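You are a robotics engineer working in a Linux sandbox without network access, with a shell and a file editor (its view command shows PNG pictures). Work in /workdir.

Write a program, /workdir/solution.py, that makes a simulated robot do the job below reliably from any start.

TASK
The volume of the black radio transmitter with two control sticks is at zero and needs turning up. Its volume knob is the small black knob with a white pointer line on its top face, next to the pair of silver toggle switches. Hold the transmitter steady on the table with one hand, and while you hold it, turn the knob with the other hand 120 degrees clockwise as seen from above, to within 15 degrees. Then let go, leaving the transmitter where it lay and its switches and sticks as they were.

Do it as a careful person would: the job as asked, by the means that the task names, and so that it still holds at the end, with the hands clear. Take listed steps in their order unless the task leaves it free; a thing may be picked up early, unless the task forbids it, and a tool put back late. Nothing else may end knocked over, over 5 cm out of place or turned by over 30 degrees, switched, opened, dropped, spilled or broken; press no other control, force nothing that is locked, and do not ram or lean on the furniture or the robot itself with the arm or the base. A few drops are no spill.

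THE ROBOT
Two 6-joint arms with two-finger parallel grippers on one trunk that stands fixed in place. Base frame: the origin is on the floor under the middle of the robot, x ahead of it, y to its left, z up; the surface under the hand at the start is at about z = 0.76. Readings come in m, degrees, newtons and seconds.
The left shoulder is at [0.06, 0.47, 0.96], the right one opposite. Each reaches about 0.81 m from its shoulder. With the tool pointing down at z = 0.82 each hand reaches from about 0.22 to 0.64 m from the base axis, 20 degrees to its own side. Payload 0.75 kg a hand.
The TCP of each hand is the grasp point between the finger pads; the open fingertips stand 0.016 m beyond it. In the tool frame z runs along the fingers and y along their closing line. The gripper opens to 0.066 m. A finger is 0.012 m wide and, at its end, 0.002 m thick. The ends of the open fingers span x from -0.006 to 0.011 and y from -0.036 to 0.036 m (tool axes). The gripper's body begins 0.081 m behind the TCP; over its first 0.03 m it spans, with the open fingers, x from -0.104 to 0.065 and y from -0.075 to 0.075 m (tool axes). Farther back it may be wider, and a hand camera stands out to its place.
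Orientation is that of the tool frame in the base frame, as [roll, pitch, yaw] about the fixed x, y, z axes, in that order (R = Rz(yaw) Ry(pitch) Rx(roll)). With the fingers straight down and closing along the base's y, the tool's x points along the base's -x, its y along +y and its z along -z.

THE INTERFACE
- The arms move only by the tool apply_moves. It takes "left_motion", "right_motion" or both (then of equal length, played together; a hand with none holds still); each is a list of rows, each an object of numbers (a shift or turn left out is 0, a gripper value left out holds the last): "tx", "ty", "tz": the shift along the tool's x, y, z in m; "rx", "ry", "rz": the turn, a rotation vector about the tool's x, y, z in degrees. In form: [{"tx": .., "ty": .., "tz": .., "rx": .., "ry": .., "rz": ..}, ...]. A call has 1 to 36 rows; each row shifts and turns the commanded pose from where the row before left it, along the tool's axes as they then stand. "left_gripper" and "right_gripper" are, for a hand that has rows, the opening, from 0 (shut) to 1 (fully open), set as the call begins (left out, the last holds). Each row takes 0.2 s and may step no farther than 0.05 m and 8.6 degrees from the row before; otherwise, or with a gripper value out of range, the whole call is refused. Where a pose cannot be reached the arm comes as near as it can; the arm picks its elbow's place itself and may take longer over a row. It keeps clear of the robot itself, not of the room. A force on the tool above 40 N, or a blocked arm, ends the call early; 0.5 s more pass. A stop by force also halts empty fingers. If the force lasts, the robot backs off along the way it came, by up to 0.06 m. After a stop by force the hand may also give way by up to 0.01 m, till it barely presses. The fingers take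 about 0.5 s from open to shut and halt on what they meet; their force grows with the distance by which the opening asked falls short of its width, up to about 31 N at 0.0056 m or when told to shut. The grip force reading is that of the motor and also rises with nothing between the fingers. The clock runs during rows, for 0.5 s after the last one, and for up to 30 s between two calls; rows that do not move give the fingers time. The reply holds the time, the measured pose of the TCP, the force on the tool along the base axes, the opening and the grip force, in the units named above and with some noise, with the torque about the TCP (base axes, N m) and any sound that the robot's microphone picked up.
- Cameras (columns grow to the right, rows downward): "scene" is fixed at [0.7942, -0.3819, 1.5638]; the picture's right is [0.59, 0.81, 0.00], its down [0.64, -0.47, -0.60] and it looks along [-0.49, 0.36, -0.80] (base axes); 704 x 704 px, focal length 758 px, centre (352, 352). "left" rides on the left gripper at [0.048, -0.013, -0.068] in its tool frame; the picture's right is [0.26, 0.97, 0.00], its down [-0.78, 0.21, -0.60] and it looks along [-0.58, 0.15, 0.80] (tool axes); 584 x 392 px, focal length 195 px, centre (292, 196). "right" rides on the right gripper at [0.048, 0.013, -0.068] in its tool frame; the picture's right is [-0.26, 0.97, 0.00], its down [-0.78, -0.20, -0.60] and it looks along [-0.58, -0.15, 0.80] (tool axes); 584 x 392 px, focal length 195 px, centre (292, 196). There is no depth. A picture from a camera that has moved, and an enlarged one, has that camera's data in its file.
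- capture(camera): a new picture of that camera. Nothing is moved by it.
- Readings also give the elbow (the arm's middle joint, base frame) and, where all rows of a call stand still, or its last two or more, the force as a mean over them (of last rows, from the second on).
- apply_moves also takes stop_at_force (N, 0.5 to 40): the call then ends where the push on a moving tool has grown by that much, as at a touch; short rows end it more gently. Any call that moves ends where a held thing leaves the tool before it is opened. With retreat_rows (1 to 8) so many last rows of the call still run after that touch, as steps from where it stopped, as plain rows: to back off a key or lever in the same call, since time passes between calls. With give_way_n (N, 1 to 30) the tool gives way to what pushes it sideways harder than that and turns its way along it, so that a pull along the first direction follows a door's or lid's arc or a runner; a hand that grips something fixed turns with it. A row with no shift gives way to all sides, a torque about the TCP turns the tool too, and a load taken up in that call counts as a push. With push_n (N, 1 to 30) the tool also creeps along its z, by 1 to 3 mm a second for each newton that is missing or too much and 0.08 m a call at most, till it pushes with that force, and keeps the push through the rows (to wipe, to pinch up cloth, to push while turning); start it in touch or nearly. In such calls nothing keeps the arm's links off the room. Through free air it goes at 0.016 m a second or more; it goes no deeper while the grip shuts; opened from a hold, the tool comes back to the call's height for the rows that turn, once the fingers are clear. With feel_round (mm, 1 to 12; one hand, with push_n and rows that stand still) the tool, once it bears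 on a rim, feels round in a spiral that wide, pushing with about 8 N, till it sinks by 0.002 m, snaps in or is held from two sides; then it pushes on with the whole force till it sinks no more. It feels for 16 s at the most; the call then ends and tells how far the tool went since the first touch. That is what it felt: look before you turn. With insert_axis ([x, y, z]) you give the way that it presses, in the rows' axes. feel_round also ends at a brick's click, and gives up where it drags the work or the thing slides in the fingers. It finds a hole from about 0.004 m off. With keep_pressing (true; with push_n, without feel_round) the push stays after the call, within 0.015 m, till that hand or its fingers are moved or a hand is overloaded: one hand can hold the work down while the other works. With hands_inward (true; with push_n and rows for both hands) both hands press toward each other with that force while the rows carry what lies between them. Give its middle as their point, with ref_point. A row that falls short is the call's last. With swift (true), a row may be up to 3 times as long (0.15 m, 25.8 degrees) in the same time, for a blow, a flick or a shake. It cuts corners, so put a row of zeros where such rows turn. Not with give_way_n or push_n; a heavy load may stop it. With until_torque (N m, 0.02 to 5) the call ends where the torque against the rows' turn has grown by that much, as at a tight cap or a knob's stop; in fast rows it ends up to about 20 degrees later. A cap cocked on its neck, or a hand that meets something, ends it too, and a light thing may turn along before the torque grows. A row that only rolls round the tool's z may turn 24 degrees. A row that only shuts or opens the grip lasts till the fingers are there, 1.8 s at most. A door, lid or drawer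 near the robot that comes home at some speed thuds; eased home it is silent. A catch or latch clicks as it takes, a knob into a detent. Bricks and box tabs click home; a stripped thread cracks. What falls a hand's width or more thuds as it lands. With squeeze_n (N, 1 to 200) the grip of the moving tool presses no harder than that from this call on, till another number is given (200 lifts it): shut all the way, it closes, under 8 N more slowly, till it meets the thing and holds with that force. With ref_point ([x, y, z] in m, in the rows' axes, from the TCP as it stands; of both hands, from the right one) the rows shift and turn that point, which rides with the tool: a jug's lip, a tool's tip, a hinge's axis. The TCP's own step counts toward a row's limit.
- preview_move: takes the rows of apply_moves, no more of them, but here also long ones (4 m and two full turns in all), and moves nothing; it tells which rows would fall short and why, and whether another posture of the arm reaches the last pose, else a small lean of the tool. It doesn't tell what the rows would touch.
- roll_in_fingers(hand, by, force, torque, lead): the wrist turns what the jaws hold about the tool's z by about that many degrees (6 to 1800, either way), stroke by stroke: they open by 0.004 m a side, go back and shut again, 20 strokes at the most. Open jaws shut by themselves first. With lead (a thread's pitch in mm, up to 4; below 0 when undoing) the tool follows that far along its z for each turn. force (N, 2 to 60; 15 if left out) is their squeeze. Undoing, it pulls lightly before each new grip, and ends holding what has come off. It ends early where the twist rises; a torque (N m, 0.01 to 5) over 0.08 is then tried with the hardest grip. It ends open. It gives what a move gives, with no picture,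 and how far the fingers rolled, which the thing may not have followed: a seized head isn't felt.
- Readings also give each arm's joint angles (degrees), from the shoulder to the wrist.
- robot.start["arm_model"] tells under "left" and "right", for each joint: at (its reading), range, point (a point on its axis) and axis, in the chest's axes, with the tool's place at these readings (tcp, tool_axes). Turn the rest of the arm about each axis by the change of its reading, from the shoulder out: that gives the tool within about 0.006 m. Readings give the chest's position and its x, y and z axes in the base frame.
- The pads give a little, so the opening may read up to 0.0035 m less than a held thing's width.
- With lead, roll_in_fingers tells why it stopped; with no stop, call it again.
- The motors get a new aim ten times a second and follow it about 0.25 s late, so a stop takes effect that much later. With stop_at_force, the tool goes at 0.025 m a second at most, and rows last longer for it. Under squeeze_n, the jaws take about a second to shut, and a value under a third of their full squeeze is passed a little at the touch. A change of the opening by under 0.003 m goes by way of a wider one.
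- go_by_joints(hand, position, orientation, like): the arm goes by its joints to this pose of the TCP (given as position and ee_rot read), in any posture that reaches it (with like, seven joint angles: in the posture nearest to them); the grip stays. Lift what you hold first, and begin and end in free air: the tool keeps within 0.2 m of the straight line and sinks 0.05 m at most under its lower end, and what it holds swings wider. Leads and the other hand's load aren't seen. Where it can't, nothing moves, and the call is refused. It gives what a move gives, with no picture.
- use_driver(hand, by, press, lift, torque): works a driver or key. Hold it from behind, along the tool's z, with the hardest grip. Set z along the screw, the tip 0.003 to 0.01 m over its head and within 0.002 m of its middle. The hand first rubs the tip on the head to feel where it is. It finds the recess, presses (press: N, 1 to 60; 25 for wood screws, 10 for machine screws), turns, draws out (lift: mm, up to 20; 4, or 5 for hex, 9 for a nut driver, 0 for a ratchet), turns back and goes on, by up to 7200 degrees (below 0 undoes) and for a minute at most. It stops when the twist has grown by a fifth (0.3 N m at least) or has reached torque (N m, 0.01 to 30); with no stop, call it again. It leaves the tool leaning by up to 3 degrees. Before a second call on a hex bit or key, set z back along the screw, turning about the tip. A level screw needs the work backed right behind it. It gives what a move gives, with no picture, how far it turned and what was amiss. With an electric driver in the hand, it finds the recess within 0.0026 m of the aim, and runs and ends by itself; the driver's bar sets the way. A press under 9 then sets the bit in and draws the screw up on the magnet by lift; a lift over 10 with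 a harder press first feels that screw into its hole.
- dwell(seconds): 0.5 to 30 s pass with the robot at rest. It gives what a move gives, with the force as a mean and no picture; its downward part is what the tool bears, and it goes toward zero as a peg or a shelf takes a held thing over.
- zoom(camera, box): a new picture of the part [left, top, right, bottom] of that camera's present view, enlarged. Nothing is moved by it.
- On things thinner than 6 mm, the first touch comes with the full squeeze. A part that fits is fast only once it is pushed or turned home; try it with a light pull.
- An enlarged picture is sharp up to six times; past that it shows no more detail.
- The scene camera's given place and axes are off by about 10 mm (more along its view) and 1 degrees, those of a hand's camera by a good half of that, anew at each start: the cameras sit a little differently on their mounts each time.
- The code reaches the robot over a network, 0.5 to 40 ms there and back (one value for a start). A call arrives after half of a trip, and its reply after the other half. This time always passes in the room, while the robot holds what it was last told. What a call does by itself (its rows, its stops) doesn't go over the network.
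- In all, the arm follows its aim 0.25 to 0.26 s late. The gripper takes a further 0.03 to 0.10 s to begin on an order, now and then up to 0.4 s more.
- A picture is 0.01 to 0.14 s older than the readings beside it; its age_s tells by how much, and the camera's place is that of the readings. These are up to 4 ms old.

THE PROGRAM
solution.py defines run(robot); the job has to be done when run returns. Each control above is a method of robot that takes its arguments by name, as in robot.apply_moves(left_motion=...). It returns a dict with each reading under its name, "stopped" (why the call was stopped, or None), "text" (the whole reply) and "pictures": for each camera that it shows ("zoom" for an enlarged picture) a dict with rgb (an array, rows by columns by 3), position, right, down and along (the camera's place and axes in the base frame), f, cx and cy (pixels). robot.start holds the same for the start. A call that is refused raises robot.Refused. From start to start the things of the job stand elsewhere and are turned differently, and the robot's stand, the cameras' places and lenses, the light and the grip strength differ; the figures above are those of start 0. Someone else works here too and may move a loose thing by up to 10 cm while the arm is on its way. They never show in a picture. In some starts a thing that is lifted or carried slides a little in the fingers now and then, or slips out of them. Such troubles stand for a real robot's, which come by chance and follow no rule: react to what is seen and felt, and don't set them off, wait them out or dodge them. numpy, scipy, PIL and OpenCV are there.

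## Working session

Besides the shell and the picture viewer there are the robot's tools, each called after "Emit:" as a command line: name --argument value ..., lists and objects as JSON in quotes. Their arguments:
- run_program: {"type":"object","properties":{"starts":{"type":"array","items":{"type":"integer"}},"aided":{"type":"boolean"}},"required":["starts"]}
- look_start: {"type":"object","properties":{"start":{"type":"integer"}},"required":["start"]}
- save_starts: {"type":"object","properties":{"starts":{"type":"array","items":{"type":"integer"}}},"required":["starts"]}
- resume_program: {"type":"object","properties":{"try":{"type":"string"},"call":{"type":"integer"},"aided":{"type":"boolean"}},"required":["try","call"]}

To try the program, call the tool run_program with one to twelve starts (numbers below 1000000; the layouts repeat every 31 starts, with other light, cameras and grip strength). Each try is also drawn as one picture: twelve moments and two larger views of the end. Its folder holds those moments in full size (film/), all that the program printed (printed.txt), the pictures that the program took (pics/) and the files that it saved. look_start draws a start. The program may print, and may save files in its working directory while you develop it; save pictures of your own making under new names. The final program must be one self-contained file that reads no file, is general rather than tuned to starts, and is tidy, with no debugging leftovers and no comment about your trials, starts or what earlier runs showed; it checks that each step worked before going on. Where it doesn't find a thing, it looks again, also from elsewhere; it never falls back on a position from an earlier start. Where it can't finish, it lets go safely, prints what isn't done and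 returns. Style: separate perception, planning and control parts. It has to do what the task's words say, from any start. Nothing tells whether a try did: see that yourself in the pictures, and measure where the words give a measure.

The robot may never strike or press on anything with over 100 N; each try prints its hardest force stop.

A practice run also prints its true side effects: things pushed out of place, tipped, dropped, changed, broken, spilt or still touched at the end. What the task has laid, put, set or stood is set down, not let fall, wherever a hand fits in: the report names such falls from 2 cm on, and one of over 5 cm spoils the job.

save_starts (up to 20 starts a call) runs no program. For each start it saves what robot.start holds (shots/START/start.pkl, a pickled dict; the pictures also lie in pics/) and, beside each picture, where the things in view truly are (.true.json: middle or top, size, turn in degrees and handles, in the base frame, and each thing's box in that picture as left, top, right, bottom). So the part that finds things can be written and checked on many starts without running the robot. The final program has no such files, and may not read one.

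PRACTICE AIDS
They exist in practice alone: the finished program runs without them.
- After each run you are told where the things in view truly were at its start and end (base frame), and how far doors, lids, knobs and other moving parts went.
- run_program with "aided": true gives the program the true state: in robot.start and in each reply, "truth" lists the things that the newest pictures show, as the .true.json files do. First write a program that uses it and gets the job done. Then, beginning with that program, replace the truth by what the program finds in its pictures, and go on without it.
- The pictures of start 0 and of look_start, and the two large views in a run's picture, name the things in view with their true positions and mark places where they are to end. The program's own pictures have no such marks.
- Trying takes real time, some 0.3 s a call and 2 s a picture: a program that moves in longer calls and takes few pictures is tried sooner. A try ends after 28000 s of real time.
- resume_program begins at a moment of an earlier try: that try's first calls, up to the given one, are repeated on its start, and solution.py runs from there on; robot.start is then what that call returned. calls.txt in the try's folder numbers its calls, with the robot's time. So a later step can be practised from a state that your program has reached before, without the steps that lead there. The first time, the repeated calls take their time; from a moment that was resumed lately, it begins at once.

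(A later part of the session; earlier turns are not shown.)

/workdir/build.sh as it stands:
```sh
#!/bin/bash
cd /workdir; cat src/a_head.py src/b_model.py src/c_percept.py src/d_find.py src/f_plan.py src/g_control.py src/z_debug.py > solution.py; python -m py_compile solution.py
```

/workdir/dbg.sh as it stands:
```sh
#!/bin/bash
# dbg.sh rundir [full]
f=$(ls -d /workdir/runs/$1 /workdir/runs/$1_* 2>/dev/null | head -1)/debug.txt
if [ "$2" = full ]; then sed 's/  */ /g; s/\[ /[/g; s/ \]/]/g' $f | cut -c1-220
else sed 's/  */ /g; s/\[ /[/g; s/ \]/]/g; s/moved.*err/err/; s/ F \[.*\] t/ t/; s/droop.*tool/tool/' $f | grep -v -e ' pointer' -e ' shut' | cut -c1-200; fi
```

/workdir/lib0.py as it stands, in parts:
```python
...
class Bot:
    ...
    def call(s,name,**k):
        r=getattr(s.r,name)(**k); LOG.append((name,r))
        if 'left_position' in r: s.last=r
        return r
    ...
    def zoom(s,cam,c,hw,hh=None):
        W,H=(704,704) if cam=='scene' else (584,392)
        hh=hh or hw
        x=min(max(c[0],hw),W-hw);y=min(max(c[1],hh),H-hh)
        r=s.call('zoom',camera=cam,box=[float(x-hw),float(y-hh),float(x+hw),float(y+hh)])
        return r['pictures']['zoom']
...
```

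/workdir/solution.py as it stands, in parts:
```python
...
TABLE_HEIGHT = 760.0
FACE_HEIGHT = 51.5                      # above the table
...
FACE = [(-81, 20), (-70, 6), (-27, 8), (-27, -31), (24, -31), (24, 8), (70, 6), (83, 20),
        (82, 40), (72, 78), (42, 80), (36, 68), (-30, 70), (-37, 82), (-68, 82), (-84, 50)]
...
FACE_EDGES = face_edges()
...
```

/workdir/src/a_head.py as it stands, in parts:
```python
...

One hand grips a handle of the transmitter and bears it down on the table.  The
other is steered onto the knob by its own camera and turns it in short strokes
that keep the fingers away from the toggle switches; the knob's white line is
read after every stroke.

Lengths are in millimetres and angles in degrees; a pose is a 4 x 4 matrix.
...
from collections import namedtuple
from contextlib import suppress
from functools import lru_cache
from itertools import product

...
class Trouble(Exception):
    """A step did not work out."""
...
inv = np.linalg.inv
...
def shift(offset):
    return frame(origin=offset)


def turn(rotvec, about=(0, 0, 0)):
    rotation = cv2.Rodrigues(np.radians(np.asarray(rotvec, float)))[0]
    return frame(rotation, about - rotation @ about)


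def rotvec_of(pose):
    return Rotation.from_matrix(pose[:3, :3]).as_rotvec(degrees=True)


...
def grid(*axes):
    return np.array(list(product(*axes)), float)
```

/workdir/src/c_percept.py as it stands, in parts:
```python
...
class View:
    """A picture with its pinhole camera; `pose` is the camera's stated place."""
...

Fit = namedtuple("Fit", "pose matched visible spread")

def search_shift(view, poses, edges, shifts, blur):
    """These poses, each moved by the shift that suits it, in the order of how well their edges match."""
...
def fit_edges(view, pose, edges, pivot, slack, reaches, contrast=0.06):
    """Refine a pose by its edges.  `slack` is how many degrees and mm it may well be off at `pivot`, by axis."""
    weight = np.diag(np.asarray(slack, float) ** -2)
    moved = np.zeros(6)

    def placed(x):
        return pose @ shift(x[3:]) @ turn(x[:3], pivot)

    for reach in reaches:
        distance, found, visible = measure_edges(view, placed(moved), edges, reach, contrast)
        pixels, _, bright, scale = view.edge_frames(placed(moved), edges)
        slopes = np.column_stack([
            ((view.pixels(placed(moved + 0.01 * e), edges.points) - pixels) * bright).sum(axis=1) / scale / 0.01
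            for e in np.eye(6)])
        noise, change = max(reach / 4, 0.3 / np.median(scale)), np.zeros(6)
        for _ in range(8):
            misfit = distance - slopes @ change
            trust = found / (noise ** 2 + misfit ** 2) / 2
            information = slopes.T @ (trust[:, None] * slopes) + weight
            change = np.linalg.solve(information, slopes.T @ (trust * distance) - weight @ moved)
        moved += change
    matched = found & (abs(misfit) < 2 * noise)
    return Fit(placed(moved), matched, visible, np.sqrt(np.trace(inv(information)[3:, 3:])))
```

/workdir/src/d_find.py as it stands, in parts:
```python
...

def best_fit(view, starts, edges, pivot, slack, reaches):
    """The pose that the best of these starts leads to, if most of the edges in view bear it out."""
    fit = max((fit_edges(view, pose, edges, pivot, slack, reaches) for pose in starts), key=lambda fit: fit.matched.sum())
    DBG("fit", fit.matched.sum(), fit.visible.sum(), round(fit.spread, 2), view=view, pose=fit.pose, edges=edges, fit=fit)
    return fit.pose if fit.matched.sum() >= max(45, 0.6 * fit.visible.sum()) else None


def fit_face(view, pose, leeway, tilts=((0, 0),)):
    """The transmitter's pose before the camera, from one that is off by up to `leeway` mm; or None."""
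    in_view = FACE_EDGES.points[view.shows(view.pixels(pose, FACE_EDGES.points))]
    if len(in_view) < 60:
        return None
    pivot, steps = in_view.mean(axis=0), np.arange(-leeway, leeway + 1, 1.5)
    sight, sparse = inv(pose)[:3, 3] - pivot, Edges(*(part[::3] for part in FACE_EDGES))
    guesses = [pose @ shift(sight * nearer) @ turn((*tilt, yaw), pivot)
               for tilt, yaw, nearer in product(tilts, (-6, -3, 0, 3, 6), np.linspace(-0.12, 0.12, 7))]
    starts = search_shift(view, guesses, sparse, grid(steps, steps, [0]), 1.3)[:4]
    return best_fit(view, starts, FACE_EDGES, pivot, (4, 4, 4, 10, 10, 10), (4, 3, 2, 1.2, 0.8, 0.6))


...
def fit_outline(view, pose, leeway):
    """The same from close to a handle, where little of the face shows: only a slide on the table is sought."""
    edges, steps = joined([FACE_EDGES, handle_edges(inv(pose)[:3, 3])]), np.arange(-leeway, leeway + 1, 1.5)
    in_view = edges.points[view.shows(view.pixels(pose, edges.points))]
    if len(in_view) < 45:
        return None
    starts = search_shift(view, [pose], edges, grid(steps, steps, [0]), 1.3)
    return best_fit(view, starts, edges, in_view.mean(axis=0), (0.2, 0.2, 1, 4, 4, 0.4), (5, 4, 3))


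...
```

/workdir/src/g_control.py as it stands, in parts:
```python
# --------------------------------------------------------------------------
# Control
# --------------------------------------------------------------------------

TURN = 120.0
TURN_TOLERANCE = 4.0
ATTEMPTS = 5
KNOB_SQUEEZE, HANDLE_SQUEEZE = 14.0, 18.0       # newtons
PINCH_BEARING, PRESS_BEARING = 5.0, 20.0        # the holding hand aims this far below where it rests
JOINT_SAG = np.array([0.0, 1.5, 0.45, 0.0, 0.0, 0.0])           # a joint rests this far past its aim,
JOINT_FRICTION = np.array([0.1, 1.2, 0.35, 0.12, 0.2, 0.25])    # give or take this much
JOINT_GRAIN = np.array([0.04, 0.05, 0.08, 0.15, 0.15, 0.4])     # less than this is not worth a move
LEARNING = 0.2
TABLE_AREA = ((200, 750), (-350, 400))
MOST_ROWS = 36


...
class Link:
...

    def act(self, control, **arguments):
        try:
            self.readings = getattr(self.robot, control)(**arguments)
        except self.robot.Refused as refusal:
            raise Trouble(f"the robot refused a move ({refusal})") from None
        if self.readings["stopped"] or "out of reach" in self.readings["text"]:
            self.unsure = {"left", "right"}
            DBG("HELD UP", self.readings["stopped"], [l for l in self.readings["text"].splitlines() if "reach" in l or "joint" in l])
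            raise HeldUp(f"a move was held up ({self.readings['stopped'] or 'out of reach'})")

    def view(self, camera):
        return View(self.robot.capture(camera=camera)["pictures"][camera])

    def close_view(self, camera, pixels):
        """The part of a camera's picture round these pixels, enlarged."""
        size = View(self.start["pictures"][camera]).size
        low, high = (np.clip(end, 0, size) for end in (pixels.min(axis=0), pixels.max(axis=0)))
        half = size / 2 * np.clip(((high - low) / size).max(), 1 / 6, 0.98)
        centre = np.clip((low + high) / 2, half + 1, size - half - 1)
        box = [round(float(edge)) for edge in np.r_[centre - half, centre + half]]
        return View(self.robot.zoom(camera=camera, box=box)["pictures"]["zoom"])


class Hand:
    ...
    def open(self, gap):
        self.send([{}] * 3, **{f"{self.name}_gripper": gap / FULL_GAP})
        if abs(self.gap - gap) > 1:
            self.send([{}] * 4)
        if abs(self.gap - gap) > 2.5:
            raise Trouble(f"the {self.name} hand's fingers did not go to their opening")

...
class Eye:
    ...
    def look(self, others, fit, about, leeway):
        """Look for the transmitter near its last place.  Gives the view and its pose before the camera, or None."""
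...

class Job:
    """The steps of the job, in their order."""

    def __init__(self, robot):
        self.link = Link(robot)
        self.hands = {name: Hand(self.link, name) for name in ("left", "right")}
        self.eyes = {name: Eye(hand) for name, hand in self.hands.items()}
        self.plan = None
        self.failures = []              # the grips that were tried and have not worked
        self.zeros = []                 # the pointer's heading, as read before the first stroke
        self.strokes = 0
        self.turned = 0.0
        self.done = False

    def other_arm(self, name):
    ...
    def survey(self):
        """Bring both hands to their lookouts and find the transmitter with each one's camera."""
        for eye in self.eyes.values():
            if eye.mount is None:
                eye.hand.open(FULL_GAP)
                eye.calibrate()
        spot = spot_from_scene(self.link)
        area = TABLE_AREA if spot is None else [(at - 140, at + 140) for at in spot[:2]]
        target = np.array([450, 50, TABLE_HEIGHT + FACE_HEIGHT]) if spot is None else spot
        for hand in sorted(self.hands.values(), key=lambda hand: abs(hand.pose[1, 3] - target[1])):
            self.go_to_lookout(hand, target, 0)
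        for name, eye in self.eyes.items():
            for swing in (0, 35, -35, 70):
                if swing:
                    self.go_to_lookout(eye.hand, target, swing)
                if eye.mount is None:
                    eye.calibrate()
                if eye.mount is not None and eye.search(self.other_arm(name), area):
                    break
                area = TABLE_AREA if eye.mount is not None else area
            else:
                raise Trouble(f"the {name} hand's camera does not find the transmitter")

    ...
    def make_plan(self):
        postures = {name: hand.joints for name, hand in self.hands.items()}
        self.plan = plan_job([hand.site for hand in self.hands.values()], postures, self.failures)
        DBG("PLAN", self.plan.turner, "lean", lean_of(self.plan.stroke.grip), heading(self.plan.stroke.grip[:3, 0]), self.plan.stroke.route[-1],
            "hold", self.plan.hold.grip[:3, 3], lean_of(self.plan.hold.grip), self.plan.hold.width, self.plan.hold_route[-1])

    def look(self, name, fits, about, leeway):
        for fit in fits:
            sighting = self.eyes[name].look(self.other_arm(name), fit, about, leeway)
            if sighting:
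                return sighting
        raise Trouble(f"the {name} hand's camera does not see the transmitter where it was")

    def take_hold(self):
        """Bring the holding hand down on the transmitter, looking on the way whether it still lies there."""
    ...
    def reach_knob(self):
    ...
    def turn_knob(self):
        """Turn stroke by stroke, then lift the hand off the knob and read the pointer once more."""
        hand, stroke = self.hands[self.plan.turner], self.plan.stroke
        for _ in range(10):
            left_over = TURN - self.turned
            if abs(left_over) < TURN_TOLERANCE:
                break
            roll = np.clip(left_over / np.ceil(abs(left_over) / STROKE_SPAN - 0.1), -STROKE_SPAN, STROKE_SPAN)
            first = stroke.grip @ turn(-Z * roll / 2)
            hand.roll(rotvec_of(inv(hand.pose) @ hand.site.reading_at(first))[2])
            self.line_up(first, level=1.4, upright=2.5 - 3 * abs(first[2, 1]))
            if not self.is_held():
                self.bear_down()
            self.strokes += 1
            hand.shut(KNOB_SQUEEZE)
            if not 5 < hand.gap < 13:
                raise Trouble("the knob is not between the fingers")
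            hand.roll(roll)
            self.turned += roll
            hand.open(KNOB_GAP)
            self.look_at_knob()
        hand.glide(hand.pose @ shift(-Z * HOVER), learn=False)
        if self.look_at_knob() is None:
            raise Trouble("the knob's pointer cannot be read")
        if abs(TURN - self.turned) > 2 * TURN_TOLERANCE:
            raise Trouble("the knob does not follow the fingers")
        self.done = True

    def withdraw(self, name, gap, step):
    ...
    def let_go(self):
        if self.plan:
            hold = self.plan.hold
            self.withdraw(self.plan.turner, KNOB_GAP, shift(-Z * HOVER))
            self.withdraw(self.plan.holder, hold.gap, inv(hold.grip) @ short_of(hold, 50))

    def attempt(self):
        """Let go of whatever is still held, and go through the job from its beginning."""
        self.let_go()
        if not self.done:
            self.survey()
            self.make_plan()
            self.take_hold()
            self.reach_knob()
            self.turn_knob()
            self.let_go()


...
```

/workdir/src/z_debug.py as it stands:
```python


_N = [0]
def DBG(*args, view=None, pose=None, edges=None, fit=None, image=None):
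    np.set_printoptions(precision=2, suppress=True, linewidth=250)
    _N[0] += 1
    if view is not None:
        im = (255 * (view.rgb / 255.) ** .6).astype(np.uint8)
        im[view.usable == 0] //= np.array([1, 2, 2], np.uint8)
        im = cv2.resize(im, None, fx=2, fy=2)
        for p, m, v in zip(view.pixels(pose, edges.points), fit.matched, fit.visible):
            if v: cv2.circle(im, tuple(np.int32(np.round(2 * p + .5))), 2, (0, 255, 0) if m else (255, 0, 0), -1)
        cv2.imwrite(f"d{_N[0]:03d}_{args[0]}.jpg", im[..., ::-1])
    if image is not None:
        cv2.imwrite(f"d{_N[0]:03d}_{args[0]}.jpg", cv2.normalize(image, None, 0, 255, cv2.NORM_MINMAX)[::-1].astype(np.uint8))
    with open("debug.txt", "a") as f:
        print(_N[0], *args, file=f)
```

```bash
cd /workdir && python - <<'EOF'
def sub(path, old, new):
    text = open(path).read()
    assert text.count(old) == 1, (path, old, text.count(old))
    open(path, "w").write(text.replace(old, new))

sub("src/a_head.py", '''One hand grips a handle of the transmitter and bears it down on the table.  The
other is steered onto the knob by its own camera and turns it in short strokes
that keep the fingers away from the toggle switches; the knob's white line is
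read after every stroke.
''', '''The transmitter is found by fitting a drawing of its face to the pictures.  One
hand holds it down on the table: it grips a handle or, where no grip is within
reach, presses on a bare spot of the shell.  The other hand is steered onto the
knob by its own camera and turns it in short strokes that keep the fingers away
from the toggle switches; the knob's white line is read after every stroke.
''')

sub("src/c_percept.py", 'namedtuple("Fit", "pose matched visible spread")', 'namedtuple("Fit", "pose matched visible")')
sub("src/c_percept.py", '''    matched = found & (abs(misfit) < 2 * noise)
    return Fit(placed(moved), matched, visible, np.sqrt(np.trace(inv(information)[3:, 3:])))
''', '''    return Fit(placed(moved), found & (abs(misfit) < 2 * noise), visible)
''')
sub("src/d_find.py", '''    fit = max((fit_edges(view, pose, edges, pivot, slack, reaches) for pose in starts), key=lambda fit: fit.matched.sum())
    DBG("fit", fit.matched.sum(), fit.visible.sum(), round(fit.spread, 2), view''', '''    fits = [fit_edges(view, pose, edges, pivot, slack, reaches) for pose in guesses]
    fit = max(fits, key=lambda fit: fit.matched.sum())
    DBG("fit", fit.matched.sum(), fit.visible.sum(), view''')
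sub("src/d_find.py", '''def best_fit(view, starts, edges, pivot, slack, reaches):
    """The pose that the best of these starts leads to,''', '''def best_fit(view, guesses, edges, pivot, slack, reaches):
    """The pose that the best of these guesses leads to,''')
sub("src/d_find.py", '''    starts = search_shift(view, guesses, sparse, grid(steps, steps, [0]), 1.3)[:4]
    return best_fit(view, starts, FACE''', '''    guesses = search_shift(view, guesses, sparse, grid(steps, steps, [0]), 1.3)[:4]
    return best_fit(view, guesses, FACE''')
sub("src/d_find.py", '''    starts = search_shift(view, [pose], edges, grid(steps, steps, [0]), 1.3)
    return best_fit(view, starts, edges''', '''    guesses = search_shift(view, [pose], edges, grid(steps, steps, [0]), 1.3)
    return best_fit(view, guesses, edges''')
sub("src/d_find.py", 'fit.visible.sum(), round(fit.spread, 2), view', 'fit.visible.sum(), view')

c = "src/g_control.py"
sub(c, '''# Control
# ---''', '''# Control: the hands and their cameras
# ---''')
sub(c, '''TURN = 120.0
TURN_TOLERANCE = 4.0
ATTEMPTS = 5
KNOB_SQUEEZE, HANDLE_SQUEEZE = 14.0, 18.0       # newtons
PINCH_BEARING, PRESS_BEARING = 5.0, 20.0        # the holding hand aims this far below where it rests
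JOINT_SAG''', '''JOINT_SAG''')
sub(c, '''LEARNING = 0.2
TABLE_AREA = ((200, 750), (-350, 400))
MOST_ROWS = 36
''', '''LEARNING = 0.2                          # the share of a joint's miss by which sag and friction are revised
MOST_ROWS = 36                          # in one call
TABLE_AREA = ((200, 750), (-350, 400))  # the limits in x and y of what both hands can reach
''')
sub(c, '''    def act(self, control, **arguments):
        try:
            self.readings = getattr(self.robot, control)(**arguments)
        except self.robot.Refused as refusal:
            raise Trouble(f"the robot refused a move ({refusal})") from None
        if''', '''    def call(self, control, **arguments):
        try:
            return getattr(self.robot, control)(**arguments)
        except self.robot.Refused as refusal:
            raise Trouble(f"the robot refused {control} ({refusal})") from None

    def act(self, control, **arguments):
        self.readings = self.call(control, **arguments)
        if''')
sub(c, 'View(self.robot.capture(camera=camera)["pictures"][camera])', 'View(self.call("capture", camera=camera)["pictures"][camera])')
sub(c, 'View(self.robot.zoom(camera=camera, box=box)["pictures"]["zoom"])', 'View(self.call("zoom", camera=camera, box=box)["pictures"]["zoom"])')
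sub(c, '''class Job:
    """The steps of the job, in their order."""
''', '''# --------------------------------------------------------------------------
# Control: the job
# --------------------------------------------------------------------------

TURN = 120.0
TURN_TOLERANCE = 4.0
ATTEMPTS = 5
KNOB_SQUEEZE, HANDLE_SQUEEZE = 14.0, 18.0       # newtons
PINCH_BEARING, PRESS_BEARING = 5.0, 20.0        # the holding hand aims this far below where it rests


class Job:
    """The steps of the job, in their order."""
''')
sub(c, '''        self.plan = None
        self.failures''', '''        self.plan = None
        self.lay = None                 # the turning hand's site, as seen from its lookout
        self.failures''')
sub(c, '''        self.turned = 0.0
        self.done = False
''', '''        self.turned = 0.0
''')
sub(c, "target = np.array([450, 50, TABLE_HEIGHT + FACE_HEIGHT]) if spot is None else spot",
       "target = np.r_[np.mean(area, axis=1), TABLE_HEIGHT + FACE_HEIGHT]")
sub(c, '''postures, self.failures)
        DBG("PLAN"''', '''postures, self.failures)
        self.lay = copy(self.hands[self.plan.turner].site)
        DBG("PLAN"''')
sub("src/a_head.py", "from contextlib import suppress\n", "from contextlib import suppress\nfrom copy import copy\n")
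sub(c, '''            raise Trouble("the knob does not follow the fingers")
        self.done = True
''', '''            raise Trouble("the knob does not follow the fingers")
''')
text = open(c).read()
at = text.index("    def attempt(self):")
open(c, "w").write(text[:at] + '''    def confirm_place(self):
        """Back at its lookout, the turning hand's camera must find the transmitter where it lay."""
        site = self.hands[self.plan.turner].site
        site.face, site.droop = self.lay.face, self.lay.droop
        self.look(site.name, (fit_face, fit_tilted_face), FACE_EDGES.points, leeway=15)
        DBG("moved by", (inv(self.lay.face) @ site.face)[:3, 3], rotvec_of(inv(self.lay.face) @ site.face))

    def attempt(self):
        """Let go of whatever is still held, and go through the job from its beginning up to the last stroke."""
        self.let_go()
        self.survey()
        self.make_plan()
        self.take_hold()
        self.reach_knob()
        self.turn_knob()


def succeeds(step):
    """Whether a step comes off in one of its attempts."""
    for _ in range(ATTEMPTS):
        try:
            step()
            return True
        except Trouble as trouble:
            DBG("TROUBLE", trouble)
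            print(f"Breaking off: {trouble}.")
    return False


def run(robot):
    job = Job(robot)
    undone = []
    if not succeeds(job.attempt):
        undone.append(f"the knob is turned about {job.turned:.0f} of {TURN:.0f} degrees")
    if not succeeds(job.let_go):
        undone.append("the hands are not clear of the transmitter")
    if not undone and not succeeds(job.confirm_place):
        undone.append("the knob is turned, but the transmitter is not seen where it lay")
    if undone:
        print(f"Not done: {'; '.join(undone)}.")
    else:
        print(f"Done: the knob is turned {job.turned:.0f} degrees clockwise and the hands are clear.")
''')
EOF
cat > build.py <<'EOF'
"""python build.py [debug|nudge|final]"""
import ast, sys
mode = sys.argv[1]
parts = ["a_head", "b_model", "c_percept", "d_find", "f_plan", "g_control"]
text = "\n\n\n".join(open(f"src/{p}.py").read().strip("\n") for p in parts) + "\n"
if mode == "final":
    lines, drop = text.split("\n"), set()
    for node in ast.walk(ast.parse(text)):
        if isinstance(node, ast.Expr) and isinstance(node.value, ast.Call) and getattr(node.value.func, "id", "") == "DBG":
            drop |= set(range(node.lineno - 1, node.end_lineno))
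    text = "\n".join(l for i, l in enumerate(lines) if i not in drop)
    assert "DBG" not in text
else:
    text += open("src/z_debug.py").read()
    if mode == "nudge":
        text += open("src/z_nudge.py").read()
compile(text, "solution.py", "exec")
open("solution.py", "w").write(text)
print(mode, text.count("\n"), "lines; longest", max(map(len, text.split("\n"))))
EOF
cat > src/z_nudge.py <<'EOF'


_look = Job.look
_state = {"n": 0}
def _shifted_look(self, name, fits, about, leeway):
    out = _look(self, name, fits, about, leeway)
    if _state["n"] == 1 and _state["late"]:
        _nudge(self)
    return out
def _nudge(self):
    _state["n"] = 2
    for hand in self.hands.values():
        hand.site.face = shift(_state["d"]) @ hand.site.face @ turn(Z * _state["yaw"])
    DBG("NUDGE", _state)
    print("nudge", _state)
_plan = Job.make_plan
def _shifted_plan(self):
    if _state["n"] == 0:
        rng = np.random.default_rng(int(abs(self.hands["left"].site.face[0, 3]) * 1000))
        a, d = rng.uniform(0, 6.28), rng.uniform(25, 100)
        _state.update(n=1, d=np.round(d * np.array([np.cos(a), np.sin(a), 0])), late=rng.random() < 0.4, yaw=round(rng.uniform(-10, 10)))
        if not _state["late"]:
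            _nudge(self)
    _plan(self)
Job.look, Job.make_plan = _shifted_look, _shifted_plan
EOF
printf '#!/bin/bash\ncd /workdir; python build.py ${1:-debug}\n' > build.sh
python build.py final && python build.py nudge
```

```text
final 1229 lines; longest 120
nudge 1289 lines; longest 169
```

Emit:
run_program --starts '[66,133,170,182,125,106]'

```text
start 66: the program ran to its end; ended at 296 s after 144 calls; force stops 0; side effects: none; picture: runs/031_start66/film.png
truly, at the start (base frame, m): radio transmitter middle [0.482, 0.009, 0.786], turned 60.0 degrees; transmitter volume knob middle [0.393, 0.008, 0.815], turned to 0.0 degrees (shut 0.0, open 240.0); transmitter backlight switch middle [0.449, 0.094, 0.82], turned to -22.0 degrees (shut -22.0, open 22.0); transmitter arm switch middle [0.379, 0.0, 0.82], turned to -22.0 degrees (shut -22.0, open 22.0); pitch stick middle [0.489, 0.073, 0.83], turned to 0.0 degrees (shut 0.0, open 25.0); transmitter mode switch middle [0.39, -0.014, 0.82], turned to -22.0 degrees (shut -22.0, open 22.0); throttle stick middle [0.439, -0.034, 0.828], turned to -25.0 degrees (shut -25.0, open 25.0); roll gimbal middle [0.489, 0.073, 0.811], turned to -0.0 degrees (shut 0.0, open 25.0); yaw gimbal middle [0.431, -0.03, 0.811], turned to 0.0 degrees (shut 0.0, open 25.0); transmitter power button middle [0.511, 0.014, 0.816], slid to -0.0 (shut 0.0, open 0.001); transmitter bind button middle [0.504, 0.002, 0.816], slid to -0.0 (shut 0.0, open 0.001); transmitter beeper button middle [0.498, -0.01, 0.816], slid to -0.0 (shut 0.0, open 0.001); transmitter calibrate button middle [0.491, -0.022, 0.816], slid to -0.0 (shut 0.0, open 0.001)
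truly, at the end (base frame, m): radio transmitter middle [0.481, 0.007, 0.786], turned 60.0 degrees; transmitter volume knob middle [0.392, 0.007, 0.815], turned to 0.0 degrees (shut 0.0, open 240.0); throttle stick middle [0.437, -0.035, 0.828], turned to -25.0 degrees (shut -25.0, open 25.0); transmitter backlight switch middle [0.449, 0.093, 0.82], turned to -22.0 degrees (shut -22.0, open 22.0); yaw gimbal middle [0.429, -0.031, 0.811], turned to -0.0 degrees (shut 0.0, open 25.0); pitch stick middle [0.489, 0.072, 0.83], turned to -0.0 degrees (shut 0.0, open 25.0); transmitter mode switch middle [0.389, -0.015, 0.82], turned to -22.0 degrees (shut -22.0, open 22.0); transmitter calibrate button middle [0.49, -0.024, 0.816], slid to -0.0 (shut 0.0, open 0.001); transmitter arm switch middle [0.378, -0.001, 0.82], turned to -22.0 degrees (shut -22.0, open 22.0); roll gimbal middle [0.489, 0.072, 0.811], turned to -0.0 degrees (shut 0.0, open 25.0); transmitter beeper button middle [0.496, -0.012, 0.816], slid to -0.0 (shut 0.0, open 0.001); transmitter bind button middle [0.503, 0.0, 0.816], slid to -0.0 (shut 0.0, open 0.001); transmitter power button middle [0.51, 0.012, 0.816], slid to -0.0 (shut 0.0, open 0.001); blue battery plug middle [0.588, -0.384, 0.764], turned -6.0 degrees; blue flight battery middle [0.625, -0.44, 0.777], turned -96.0 degrees; front right motor middle [0.787, 0.427, 0.97], turned to -0.0 degrees (shut 0.0, open 360.0)
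truly, parts that move: transmitter volume knob turns from 0 (shut) to 240 (open) degrees: 0 at the start, 0 to 0 on the way, 0 at the end; transmitter backlight switch turns from -22 (shut) to 22 (open) degrees: -22 at the start, -22 to -22 on the way, -22 at the end; transmitter arm switch turns from -22 (shut) to 22 (open) degrees: -22 at the start, -22 to -22 on the way, -22 at the end; pitch stick turns from 0 (shut) to 25 (open) degrees: 0 at the start, -0.1 to 0 on the way, -0 at the end; transmitter mode switch turns from -22 (shut) to 22 (open) degrees: -22 at the start, -22 to -22 on the way, -22 at the end; throttle stick turns from -25 (shut) to 25 (open) degrees: -25 at the start, -25 to -25 on the way, -25 at the end; roll gimbal turns from 0 (shut) to 25 (open) degrees: -0 at the start, -0 to -0 on the way, -0 at the end; yaw gimbal turns from 0 (shut) to 25 (open) degrees: 0 at the start, 0 to 0 on the way, -0 at the end
nudge {'n': 2, 'd': array([10., 59.,  0.]), 'late': False, 'yaw': -9}
Breaking off: the right hand's camera does not see the transmitter where it was.
Breaking off: the left hand's camera does not see the transmitter where it was.
Breaking off: the left hand's camera does not see the transmitter where it was.
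Breaking off: the left hand's camera does not see the transmitter where it was.
Breaking off: the left hand's camera does not see the transmitter where it was.
Not done: the knob is turned about 0 of 120 degrees.

start 133: the program ran to its end; ended at 532 s after 334 calls; force stops 15, the hardest at 40 N; side effects: none; picture: runs/031_start133/film.png
truly, at the start (base frame, m): radio transmitter middle [0.451, 0.179, 0.786], turned 148.0 degrees; transmitter volume knob middle [0.448, 0.091, 0.815], turned to 0.0 degrees (shut 0.0, open 240.0); pitch stick middle [0.387, 0.19, 0.83], turned to 0.0 degrees (shut 0.0, open 25.0); roll gimbal middle [0.387, 0.19, 0.811], turned to -0.0 degrees (shut 0.0, open 25.0); transmitter power button middle [0.448, 0.209, 0.816], slid to -0.0 (shut 0.0, open 0.001); transmitter bind button middle [0.459, 0.202, 0.816], slid to -0.0 (shut 0.0, open 0.001); transmitter beeper button middle [0.471, 0.195, 0.816], slid to -0.0 (shut 0.0, open 0.001); transmitter calibrate button middle [0.483, 0.187, 0.816], slid to -0.0 (shut 0.0, open 0.001); throttle stick middle [0.492, 0.135, 0.828], turned to -25.0 degrees (shut -25.0, open 25.0); yaw gimbal middle [0.487, 0.127, 0.811], turned to 0.0 degrees (shut 0.0, open 25.0)
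truly, at the end (base frame, m): radio transmitter middle [0.456, 0.185, 0.786], turned 148.0 degrees; transmitter volume knob middle [0.454, 0.097, 0.815], turned to 125.4 degrees (shut 0.0, open 240.0); transmitter arm switch middle [0.462, 0.083, 0.82], turned to -22.0 degrees (shut -22.0, open 22.0); transmitter mode switch middle [0.476, 0.093, 0.82], turned to -22.0 degrees (shut -22.0, open 22.0); throttle stick middle [0.498, 0.141, 0.828], turned to -25.0 degrees (shut -25.0, open 25.0); yaw gimbal middle [0.493, 0.133, 0.811], turned to 0.0 degrees (shut 0.0, open 25.0); pitch stick middle [0.392, 0.195, 0.83], turned to 0.0 degrees (shut 0.0, open 25.0); transmitter power button middle [0.452, 0.215, 0.816], slid to -0.0 (shut 0.0, open 0.001); roll gimbal middle [0.392, 0.195, 0.811], turned to 0.0 degrees (shut 0.0, open 25.0); transmitter bind button middle [0.464, 0.208, 0.816], slid to -0.0 (shut 0.0, open 0.001); transmitter beeper button middle [0.476, 0.2, 0.816], slid to -0.0 (shut 0.0, open 0.001); transmitter calibrate button middle [0.488, 0.193, 0.816], slid to -0.0 (shut 0.0, open 0.001)
truly, parts that move: transmitter volume knob turns from 0 (shut) to 240 (open) degrees: 0 at the start, 0 to 125.4 on the way, 125.4 at the end; pitch stick turns from 0 (shut) to 25 (open) degrees: 0 at the start, 0 to 0 on the way, 0 at the end; roll gimbal turns from 0 (shut) to 25 (open) degrees: -0 at the start, -0 to -0 on the way, 0 at the end; transmitter power button slides from 0 (shut) to 1 (open) mm: -0 at the start, -0 to -0 on the way, -0 at the end; transmitter bind button slides from 0 (shut) to 1 (open) mm: -0 at the start, -0 to -0 on the way, -0 at the end; transmitter beeper button slides from 0 (shut) to 1 (open) mm: -0 at the start, -0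 to -0 on the way, -0 at the end; transmitter calibrate button slides from 0 (shut) to 1 (open) mm: -0 at the start, -0 to -0 on the way, -0 at the end; throttle stick turns from -25 (shut) to 25 (open) degrees: -25 at the start, -25 to -25 on the way, -25 at the end
nudge {'n': 2, 'd': array([43., 11.,  0.]), 'late': True, 'yaw': 1}
Breaking off: the left hand's camera does not see the transmitter where it was.
Breaking off: a move was held up (stopped in row 4 (right hand): the force on the tool passed its limit at 40 N (the readings are from after the stop); the commanded pose is now the measured one).
Breaking off: a move was held up (stopped in row 1 (right hand): the held thing left the tool; the commanded pose is now the measured one).
Breaking off: a move was held up (stopped in row 3 (right hand): the force on the tool passed its limit at 40 N (the readings are from after the stop); the commanded pose is now the measured one).
Breaking off: the turning hand does not line up with the knob.
Not done: the knob is turned about 125 of 120 degrees.

start 170: the program ran to its end; ended at 146 s after 90 calls; force stops 0; side effects: none; picture: runs/031_start170/film.png
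truly, at the start (base frame, m): radio transmitter middle [0.438, 0.207, 0.786], turned 73.0 degrees; transmitter volume knob middle [0.351, 0.188, 0.815], turned to 0.0 degrees (shut 0.0, open 240.0); pitch stick middle [0.431, 0.272, 0.83], turned to 0.0 degrees (shut 0.0, open 25.0); roll gimbal middle [0.431, 0.272, 0.811], turned to -0.0 degrees (shut 0.0, open 25.0); throttle stick middle [0.405, 0.156, 0.828], turned to -25.0 degrees (shut -25.0, open 25.0); transmitter power button middle [0.466, 0.219, 0.816], slid to -0.0 (shut 0.0, open 0.001); transmitter bind button middle [0.461, 0.205, 0.816], slid to -0.0 (shut 0.0, open 0.001); transmitter beeper button middle [0.457, 0.192, 0.816], slid to -0.0 (shut 0.0, open 0.001); yaw gimbal middle [0.396, 0.159, 0.811], turned to 0.0 degrees (shut 0.0, open 25.0); transmitter calibrate button middle [0.453, 0.179, 0.816], slid to -0.0 (shut 0.0, open 0.001)
truly, at the end (base frame, m): radio transmitter middle [0.438, 0.209, 0.786], turned 75.0 degrees; transmitter volume knob middle [0.353, 0.187, 0.815], turned to 119.6 degrees (shut 0.0, open 240.0); pitch stick middle [0.43, 0.274, 0.83], turned to -0.0 degrees (shut 0.0, open 25.0); transmitter backlight switch middle [0.386, 0.284, 0.82], turned to -22.0 degrees (shut -22.0, open 22.0); roll gimbal middle [0.43, 0.274, 0.811], turned to -0.0 degrees (shut 0.0, open 25.0); transmitter power button middle [0.466, 0.221, 0.816], slid to -0.0 (shut 0.0, open 0.001); transmitter bind button middle [0.462, 0.208, 0.816], slid to -0.0 (shut 0.0, open 0.001); transmitter beeper button middle [0.459, 0.195, 0.816], slid to -0.0 (shut 0.0, open 0.001); throttle stick middle [0.407, 0.157, 0.828], turned to -25.0 degrees (shut -25.0, open 25.0); transmitter calibrate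 button middle [0.455, 0.182, 0.816], slid to -0.0 (shut 0.0, open 0.001); transmitter mode switch middle [0.356, 0.165, 0.82], turned to -22.0 degrees (shut -22.0, open 22.0); transmitter arm switch middle [0.342, 0.175, 0.82], turned to -22.0 degrees (shut -22.0, open 22.0); yaw gimbal middle [0.399, 0.16, 0.811], turned to -0.0 degrees (shut 0.0, open 25.0); blue battery plug middle [0.687, 0.073, 0.764], turned 39.0 degrees
truly, parts that move: transmitter volume knob turns from 0 (shut) to 240 (open) degrees: 0 at the start, 0 to 119.6 on the way, 119.6 at the end; pitch stick turns from 0 (shut) to 25 (open) degrees: 0 at the start, 0 to 0 on the way, -0 at the end; roll gimbal turns from 0 (shut) to 25 (open) degrees: -0 at the start, -0 to -0 on the way, -0 at the end; throttle stick turns from -25 (shut) to 25 (open) degrees: -25 at the start, -25 to -25 on the way, -25 at the end; transmitter power button slides from 0 (shut) to 1 (open) mm: -0 at the start, -0 to -0 on the way, -0 at the end; transmitter bind button slides from 0 (shut) to 1 (open) mm: -0 at the start, -0 to -0 on the way, -0 at the end; transmitter beeper button slides from 0 (shut) to 1 (open) mm: -0 at the start, -0 to -0 on the way, -0 at the end; yaw gimbal turns from 0 (shut) to 25 (open) degrees: 0 at the start, 0 to 0 on the way, -0 at the end
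nudge {'n': 2, 'd': array([-27., -26.,   0.]), 'late': False, 'yaw': -4}
Breaking off: the right hand's camera does not see the transmitter where it was.
Done: the knob is turned 119 degrees clockwise and the hands are clear.

start 182: the program ran to its end; ended at 149 s after 94 calls; force stops 0; side effects: none; picture: runs/031_start182/film.png
truly, at the start (base frame, m): radio transmitter middle [0.586, -0.028, 0.786], turned 92.0 degrees; transmitter volume knob middle [0.511, -0.075, 0.815], turned to 0.0 degrees (shut 0.0, open 240.0); transmitter backlight switch middle [0.514, 0.028, 0.82], turned to -22.0 degrees (shut -22.0, open 22.0); pitch stick middle [0.559, 0.031, 0.83], turned to 0.0 degrees (shut 0.0, open 25.0); roll gimbal middle [0.559, 0.031, 0.811], turned to -0.0 degrees (shut 0.0, open 25.0); transmitter arm switch middle [0.504, -0.09, 0.82], turned to -22.0 degrees (shut -22.0, open 22.0); transmitter mode switch middle [0.521, -0.096, 0.82], turned to -22.0 degrees (shut -22.0, open 22.0); transmitter power button middle [0.609, -0.008, 0.816], slid to -0.0 (shut 0.0, open 0.001); throttle stick middle [0.572, -0.087, 0.828], turned to -25.0 degrees (shut -25.0, open 25.0); transmitter bind button middle [0.609, -0.022, 0.816], slid to -0.0 (shut 0.0, open 0.001); yaw gimbal middle [0.563, -0.087, 0.811], turned to 0.0 degrees (shut 0.0, open 25.0); transmitter beeper button middle [0.61, -0.036, 0.816], slid to -0.0 (shut 0.0, open 0.001); transmitter calibrate button middle [0.611, -0.05, 0.816], slid to -0.0 (shut 0.0, open 0.001); front right motor middle [0.737, 0.277, 0.97], turned to -0.0 degrees (shut 0.0, open 360.0)
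truly, at the end (base frame, m): radio transmitter middle [0.585, -0.025, 0.786], turned 94.0 degrees; transmitter volume knob middle [0.512, -0.075, 0.815], turned to 120.9 degrees (shut 0.0, open 240.0); front right motor middle [0.737, 0.277, 0.97], turned to -0.0 degrees (shut 0.0, open 360.0); pitch stick middle [0.555, 0.033, 0.83], turned to -0.0 degrees (shut 0.0, open 25.0); transmitter backlight switch middle [0.511, 0.027, 0.82], turned to -22.0 degrees (shut -22.0, open 22.0); roll gimbal middle [0.555, 0.033, 0.811], turned to 0.0 degrees (shut 0.0, open 25.0); transmitter mode switch middle [0.522, -0.095, 0.82], turned to -22.0 degrees (shut -22.0, open 22.0); transmitter arm switch middle [0.506, -0.09, 0.82], turned to -22.0 degrees (shut -22.0, open 22.0); throttle stick middle [0.574, -0.085, 0.828], turned to -25.0 degrees (shut -25.0, open 25.0); transmitter power button middle [0.607, -0.005, 0.816], slid to -0.0 (shut 0.0, open 0.001); yaw gimbal middle [0.565, -0.085, 0.811], turned to -0.0 degrees (shut 0.0, open 25.0); transmitter bind button middle [0.608, -0.018, 0.816], slid to -0.0 (shut 0.0, open 0.001); transmitter beeper button middle [0.609, -0.032, 0.816], slid to -0.0 (shut 0.0, open 0.001); transmitter calibrate button middle [0.61, -0.046, 0.816], slid to -0.0 (shut 0.0, open 0.001); blue battery plug middle [0.538, -0.534, 0.764], turned -6.0 degrees; camera power button middle [0.731, 0.473, 0.906], slid to -0.0 (shut 0.0, open 0.001)
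truly, parts that move: transmitter volume knob turns from 0 (shut) to 240 (open) degrees: 0 at the start, 0 to 120.9 on the way, 120.9 at the end; transmitter backlight switch turns from -22 (shut) to 22 (open) degrees: -22 at the start, -22 to -22 on the way, -22 at the end; pitch stick turns from 0 (shut) to 25 (open) degrees: 0 at the start, 0 to 0 on the way, -0 at the end; roll gimbal turns from 0 (shut) to 25 (open) degrees: -0 at the start, -0 to -0 on the way, 0 at the end; transmitter arm switch turns from -22 (shut) to 22 (open) degrees: -22 at the start, -22 to -22 on the way, -22 at the end; transmitter mode switch turns from -22 (shut) to 22 (open) degrees: -22 at the start, -22 to -22 on the way, -22 at the end; transmitter power button slides from 0 (shut) to 1 (open) mm: -0 at the start, -0 to -0 on the way, -0 at the end; throttle stick turns from -25 (shut) to 25 (open) degrees: -25 at the start, -25 to -25 on the way, -25 at the end
nudge {'n': 2, 'd': array([99., -5.,  0.]), 'late': True, 'yaw': 10}
Breaking off: the left hand's camera does not see the transmitter where it was.
Done: the knob is turned 122 degrees clockwise and the hands are clear.

start 125: the program ran to its end; ended at 77 s after 37 calls; force stops 0; side effects: none; picture: runs/031_start125/film.png
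truly, at the start (base frame, m): radio transmitter middle [0.336, 0.206, 0.786], turned -164.0 degrees; transmitter volume knob middle [0.4, 0.144, 0.815], turned to 0.0 degrees (shut 0.0, open 240.0); transmitter backlight switch middle [0.3, 0.122, 0.82], turned to -22.0 degrees (shut -22.0, open 22.0); pitch stick middle [0.285, 0.165, 0.83], turned to 0.0 degrees (shut 0.0, open 25.0); roll gimbal middle [0.285, 0.165, 0.811], turned to -0.0 degrees (shut 0.0, open 25.0); transmitter arm switch middle [0.416, 0.141, 0.82], turned to -22.0 degrees (shut -22.0, open 22.0); transmitter mode switch middle [0.417, 0.158, 0.82], turned to -22.0 degrees (shut -22.0, open 22.0); throttle stick middle [0.397, 0.206, 0.828], turned to -25.0 degrees (shut -25.0, open 25.0); transmitter power button middle [0.311, 0.223, 0.816], slid to -0.0 (shut 0.0, open 0.001); transmitter calibrate button middle [0.351, 0.234, 0.816], slid to -0.0 (shut 0.0, open 0.001); transmitter bind button middle [0.325, 0.227, 0.816], slid to -0.0 (shut 0.0, open 0.001); yaw gimbal middle [0.399, 0.197, 0.811], turned to 0.0 degrees (shut 0.0, open 25.0); transmitter beeper button middle [0.338, 0.23, 0.816], slid to -0.0 (shut 0.0, open 0.001)
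truly, at the end (base frame, m): radio transmitter middle [0.336, 0.206, 0.786], turned -164.0 degrees; transmitter volume knob middle [0.4, 0.144, 0.815], turned to 0.0 degrees (shut 0.0, open 240.0); transmitter backlight switch middle [0.3, 0.122, 0.82], turned to -22.0 degrees (shut -22.0, open 22.0); pitch stick middle [0.285, 0.165, 0.83], turned to 0.0 degrees (shut 0.0, open 25.0); transmitter arm switch middle [0.416, 0.141, 0.82], turned to -22.0 degrees (shut -22.0, open 22.0); roll gimbal middle [0.285, 0.165, 0.811], turned to -0.0 degrees (shut 0.0, open 25.0); transmitter mode switch middle [0.417, 0.158, 0.82], turned to -22.0 degrees (shut -22.0, open 22.0); transmitter calibrate button middle [0.351, 0.234, 0.816], slid to -0.0 (shut 0.0, open 0.001); transmitter beeper button middle [0.338, 0.23, 0.816], slid to -0.0 (shut 0.0, open 0.001); transmitter bind button middle [0.325, 0.227, 0.816], slid to -0.0 (shut 0.0, open 0.001); transmitter power button middle [0.311, 0.223, 0.816], slid to -0.0 (shut 0.0, open 0.001); throttle stick middle [0.397, 0.206, 0.828], turned to -25.0 degrees (shut -25.0, open 25.0); yaw gimbal middle [0.399, 0.197, 0.811], turned to 0.0 degrees (shut 0.0, open 25.0)
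truly, parts that move: transmitter volume knob turns from 0 (shut) to 240 (open) degrees: 0 at the start, 0 to 0 on the way, 0 at the end; transmitter backlight switch turns from -22 (shut) to 22 (open) degrees: -22 at the start, -22 to -22 on the way, -22 at the end; pitch stick turns from 0 (shut) to 25 (open) degrees: 0 at the start, 0 to 0 on the way, 0 at the end; roll gimbal turns from 0 (shut) to 25 (open) degrees: -0 at the start, -0 to -0 on the way, -0 at the end; transmitter arm switch turns from -22 (shut) to 22 (open) degrees: -22 at the start, -22 to -22 on the way, -22 at the end; transmitter mode switch turns from -22 (shut) to 22 (open) degrees: -22 at the start, -22 to -22 on the way, -22 at the end; throttle stick turns from -25 (shut) to 25 (open) degrees: -25 at the start, -25 to -25 on the way, -25 at the end; transmitter power button slides from 0 (shut) to 1 (open) mm: -0 at the start, -0 to -0 on the way, -0 at the end
nudge {'n': 2, 'd': array([-75., -34.,   0.]), 'late': False, 'yaw': 6}
Breaking off: the left hand's camera does not see the transmitter where it was.
Breaking off: the robot refused apply_moves (row 1 steps farther than a row can; nothing moved).
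Breaking off: the robot refused apply_moves (row 1 steps farther than a row can; nothing moved).
Breaking off: the robot refused apply_moves (row 1 steps farther than a row can; nothing moved).
Breaking off: the robot refused apply_moves (row 1 steps farther than a row can; nothing moved).
Not done: the knob is turned about 0 of 120 degrees.

start 106: the program ran to its end; ended at 140 s after 95 calls; force stops 0; side effects: none; picture: runs/031_start106/film.png
truly, at the start (base frame, m): radio transmitter middle [0.422, 0.032, 0.786], turned 70.0 degrees; transmitter volume knob middle [0.335, 0.018, 0.815], turned to 0.0 degrees (shut 0.0, open 240.0); pitch stick middle [0.42, 0.097, 0.83], turned to 0.0 degrees (shut 0.0, open 25.0); roll gimbal middle [0.42, 0.097, 0.811], turned to -0.0 degrees (shut 0.0, open 25.0); transmitter arm switch middle [0.323, 0.007, 0.82], turned to -22.0 degrees (shut -22.0, open 22.0); transmitter mode switch middle [0.336, -0.005, 0.82], turned to -22.0 degrees (shut -22.0, open 22.0); throttle stick middle [0.387, -0.017, 0.828], turned to -25.0 degrees (shut -25.0, open 25.0); transmitter power button middle [0.451, 0.042, 0.816], slid to -0.0 (shut 0.0, open 0.001); transmitter bind button middle [0.446, 0.029, 0.816], slid to -0.0 (shut 0.0, open 0.001); transmitter beeper button middle [0.441, 0.016, 0.816], slid to -0.0 (shut 0.0, open 0.001); yaw gimbal middle [0.378, -0.014, 0.811], turned to 0.0 degrees (shut 0.0, open 25.0); transmitter calibrate button middle [0.437, 0.003, 0.816], slid to -0.0 (shut 0.0, open 0.001)
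truly, at the end (base frame, m): radio transmitter middle [0.423, 0.032, 0.786], turned 70.0 degrees; transmitter volume knob middle [0.335, 0.017, 0.815], turned to 118.1 degrees (shut 0.0, open 240.0); transmitter backlight switch middle [0.377, 0.111, 0.82], turned to -22.0 degrees (shut -22.0, open 22.0); pitch stick middle [0.419, 0.097, 0.83], turned to 0.0 degrees (shut 0.0, open 25.0); roll gimbal middle [0.419, 0.097, 0.811], turned to -0.0 degrees (shut 0.0, open 25.0); throttle stick middle [0.387, -0.017, 0.828], turned to -25.0 degrees (shut -25.0, open 25.0); transmitter mode switch middle [0.336, -0.006, 0.82], turned to -22.0 degrees (shut -22.0, open 22.0); yaw gimbal middle [0.379, -0.014, 0.811], turned to -0.0 degrees (shut 0.0, open 25.0); transmitter arm switch middle [0.323, 0.006, 0.82], turned to -22.0 degrees (shut -22.0, open 22.0); transmitter power button middle [0.451, 0.042, 0.816], slid to -0.0 (shut 0.0, open 0.001); transmitter calibrate button middle [0.437, 0.003, 0.816], slid to -0.0 (shut 0.0, open 0.001); transmitter bind button middle [0.446, 0.029, 0.816], slid to -0.0 (shut 0.0, open 0.001); transmitter beeper button middle [0.441, 0.016, 0.816], slid to -0.0 (shut 0.0, open 0.001); blue battery plug middle [0.538, -0.434, 0.764], turned -6.0 degrees; front right motor middle [0.737, 0.377, 0.97], turned to -0.0 degrees (shut 0.0, open 360.0); blue flight battery middle [0.575, -0.49, 0.777], turned -96.0 degrees
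truly, parts that move: transmitter volume knob turns from 0 (shut) to 240 (open) degrees: 0 at the start, 0 to 118.1 on the way, 118.1 at the end; pitch stick turns from 0 (shut) to 25 (open) degrees: 0 at the start, 0 to 0 on the way, 0 at the end; roll gimbal turns from 0 (shut) to 25 (open) degrees: -0 at the start, -0 to -0 on the way, -0 at the end; transmitter arm switch turns from -22 (shut) to 22 (open) degrees: -22 at the start, -22 to -22 on the way, -22 at the end; transmitter mode switch turns from -22 (shut) to 22 (open) degrees: -22 at the start, -22 to -22 on the way, -22 at the end; throttle stick turns from -25 (shut) to 25 (open) degrees: -25 at the start, -25 to -25 on the way, -25 at the end; transmitter power button slides from 0 (shut) to 1 (open) mm: -0 at the start, -0 to -0 on the way, -0 at the end; transmitter bind button slides from 0 (shut) to 1 (open) mm: -0 at the start, -0 to -0 on the way, -0 at the end
nudge {'n': 2, 'd': array([-33.,  -9.,   0.]), 'late': True, 'yaw': -3}
Breaking off: the right hand's camera does not see the transmitter where it was.
Done: the knob is turned 117 degrees clockwise and the hands are clear.
```

```bash
cd /workdir && ./dbg.sh 031_start125 full; cat runs/031_start125/calls.txt | tail -22
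```

```text
1 fingers 100 108
2 fingers 104 108
3 fit 442 504
4 fit 367 470
5 left face [340.36 207.68 810.27] -162.7 change [10.36 -16.32 -1.23] droop [-1.49 -1.74 0.] tool [-30.22 -227.15 216.59]
6 fit 360 391
7 right face [340.94 208.09 809.98] -165.7 change [-1.06 -3.91 -1.52] droop [0.08 0.57 0.] tool [76.98 182.84 243.23]
8 NUDGE {'n': 2, 'd': array([-75., -34., 0.]), 'late': False, 'yaw': 6}
9 PLAN right lean 19.999999999999993 -10.526641547230085 [68.15 58.4 41.22 -10.99 62.85 76.23] hold [-88.36 -62.93 -25.] 0.0 29.0 [37.94 19.54 122.9 -0.11 39.8 138.65]
10 left moved [49.25 21.14 -7.36 -24.48 -18.29 152.89] miss [-0.04 -0.16 -0.04 0.08 -0. -0.09] sag [1.5 0.45] fr [1.2 0.35] err [0.23 -0.16 1.09] F [-0.6, 1.4, -4.4] t 33.8
11 fit 31 266
12 fit 34 270
13 fit 56 257
14 TROUBLE the left hand's camera does not see the transmitter where it was
15 left moved [-49.21 -20.98 7.4 24.4 18.29 -152.8] miss [0.03 -1.41 -0.18 -0.29 0.03 -0.1] sag [1.47 0.44] fr [1.23 0.34] err [-1.33 0.55 6.09] F [0.0, 1.2, 2.8] t 45.3
16 fit 441 504
17 fit 390 504
18 left face [340.4 207.81 810.35] -162.5 change [-1.6 1.81 -1.15] droop [-1.29 -1.7 0.] tool [-28.71 -228.54 221.13]
19 fit 361 393
20 right face [340.8 208.35 810.21] -165.6 change [1.8 -3.65 -1.29] droop [-0.07 0.62 0.] tool [75.62 182.24 240.49]
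21 PLAN left lean 3.99999999999995 -17.0158421487796 [44.18 32.68 87.63 -3.3 59.37 30.22] hold [19.31 76.82 13.27] 75.0 0.0 [58.6 52.67 84.4 142.98 37.08 -89.15]
22 TROUBLE the robot refused apply_moves (row 1 steps farther than a row can; nothing moved)
23 TROUBLE the robot refused apply_moves (row 1 steps farther than a row can; nothing moved)
24 fit 439 504
25 fit 397 504
26 left face [339.96 207.57 809.97] -162.6 change [0.96 -1.43 -1.53] droop [-1.26 -1.81 0.] tool [-28.24 -228.42 219.85]
27 fit 372 407
28 right face [340.99 208.18 810.04] -165.7 change [-1.01 -0.82 -1.46] droop [-0.1 0.63 0.] tool [75.48 182.01 239.84]
29 PLAN left lean 3.99999999999995 -17.015719363860963 [44.2 32.72 87.64 -3.18 59.38 30.17] hold [19.3 76.82 13.27] 74.99999999999999 0.0 [58.58 52.69 84.43 143.04 37.15 -89.21]
30 TROUBLE the robot refused apply_moves (row 1 steps farther than a row can; nothing moved)
31 TROUBLE the robot refused apply_moves (row 1 steps farther than a row can; nothing moved)
12 28.6 s apply_moves
13 33.8 s apply_moves
14 33.8 s zoom
15 35.0 s zoom
16 39.9 s zoom
17 45.3 s apply_moves
18 45.3 s capture
19 49.0 s go_by_joints
20 49.8 s go_by_joints
21 49.8 s capture
22 51.0 s zoom
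23 52.3 s capture
24 53.6 s zoom
25 61.8 s apply_moves
26 61.9 s capture
27 65.2 s go_by_joints
28 66.0 s go_by_joints
29 66.0 s capture
30 67.1 s zoom
31 68.3 s capture
32 69.4 s zoom
33 77.1 s apply_moves
```

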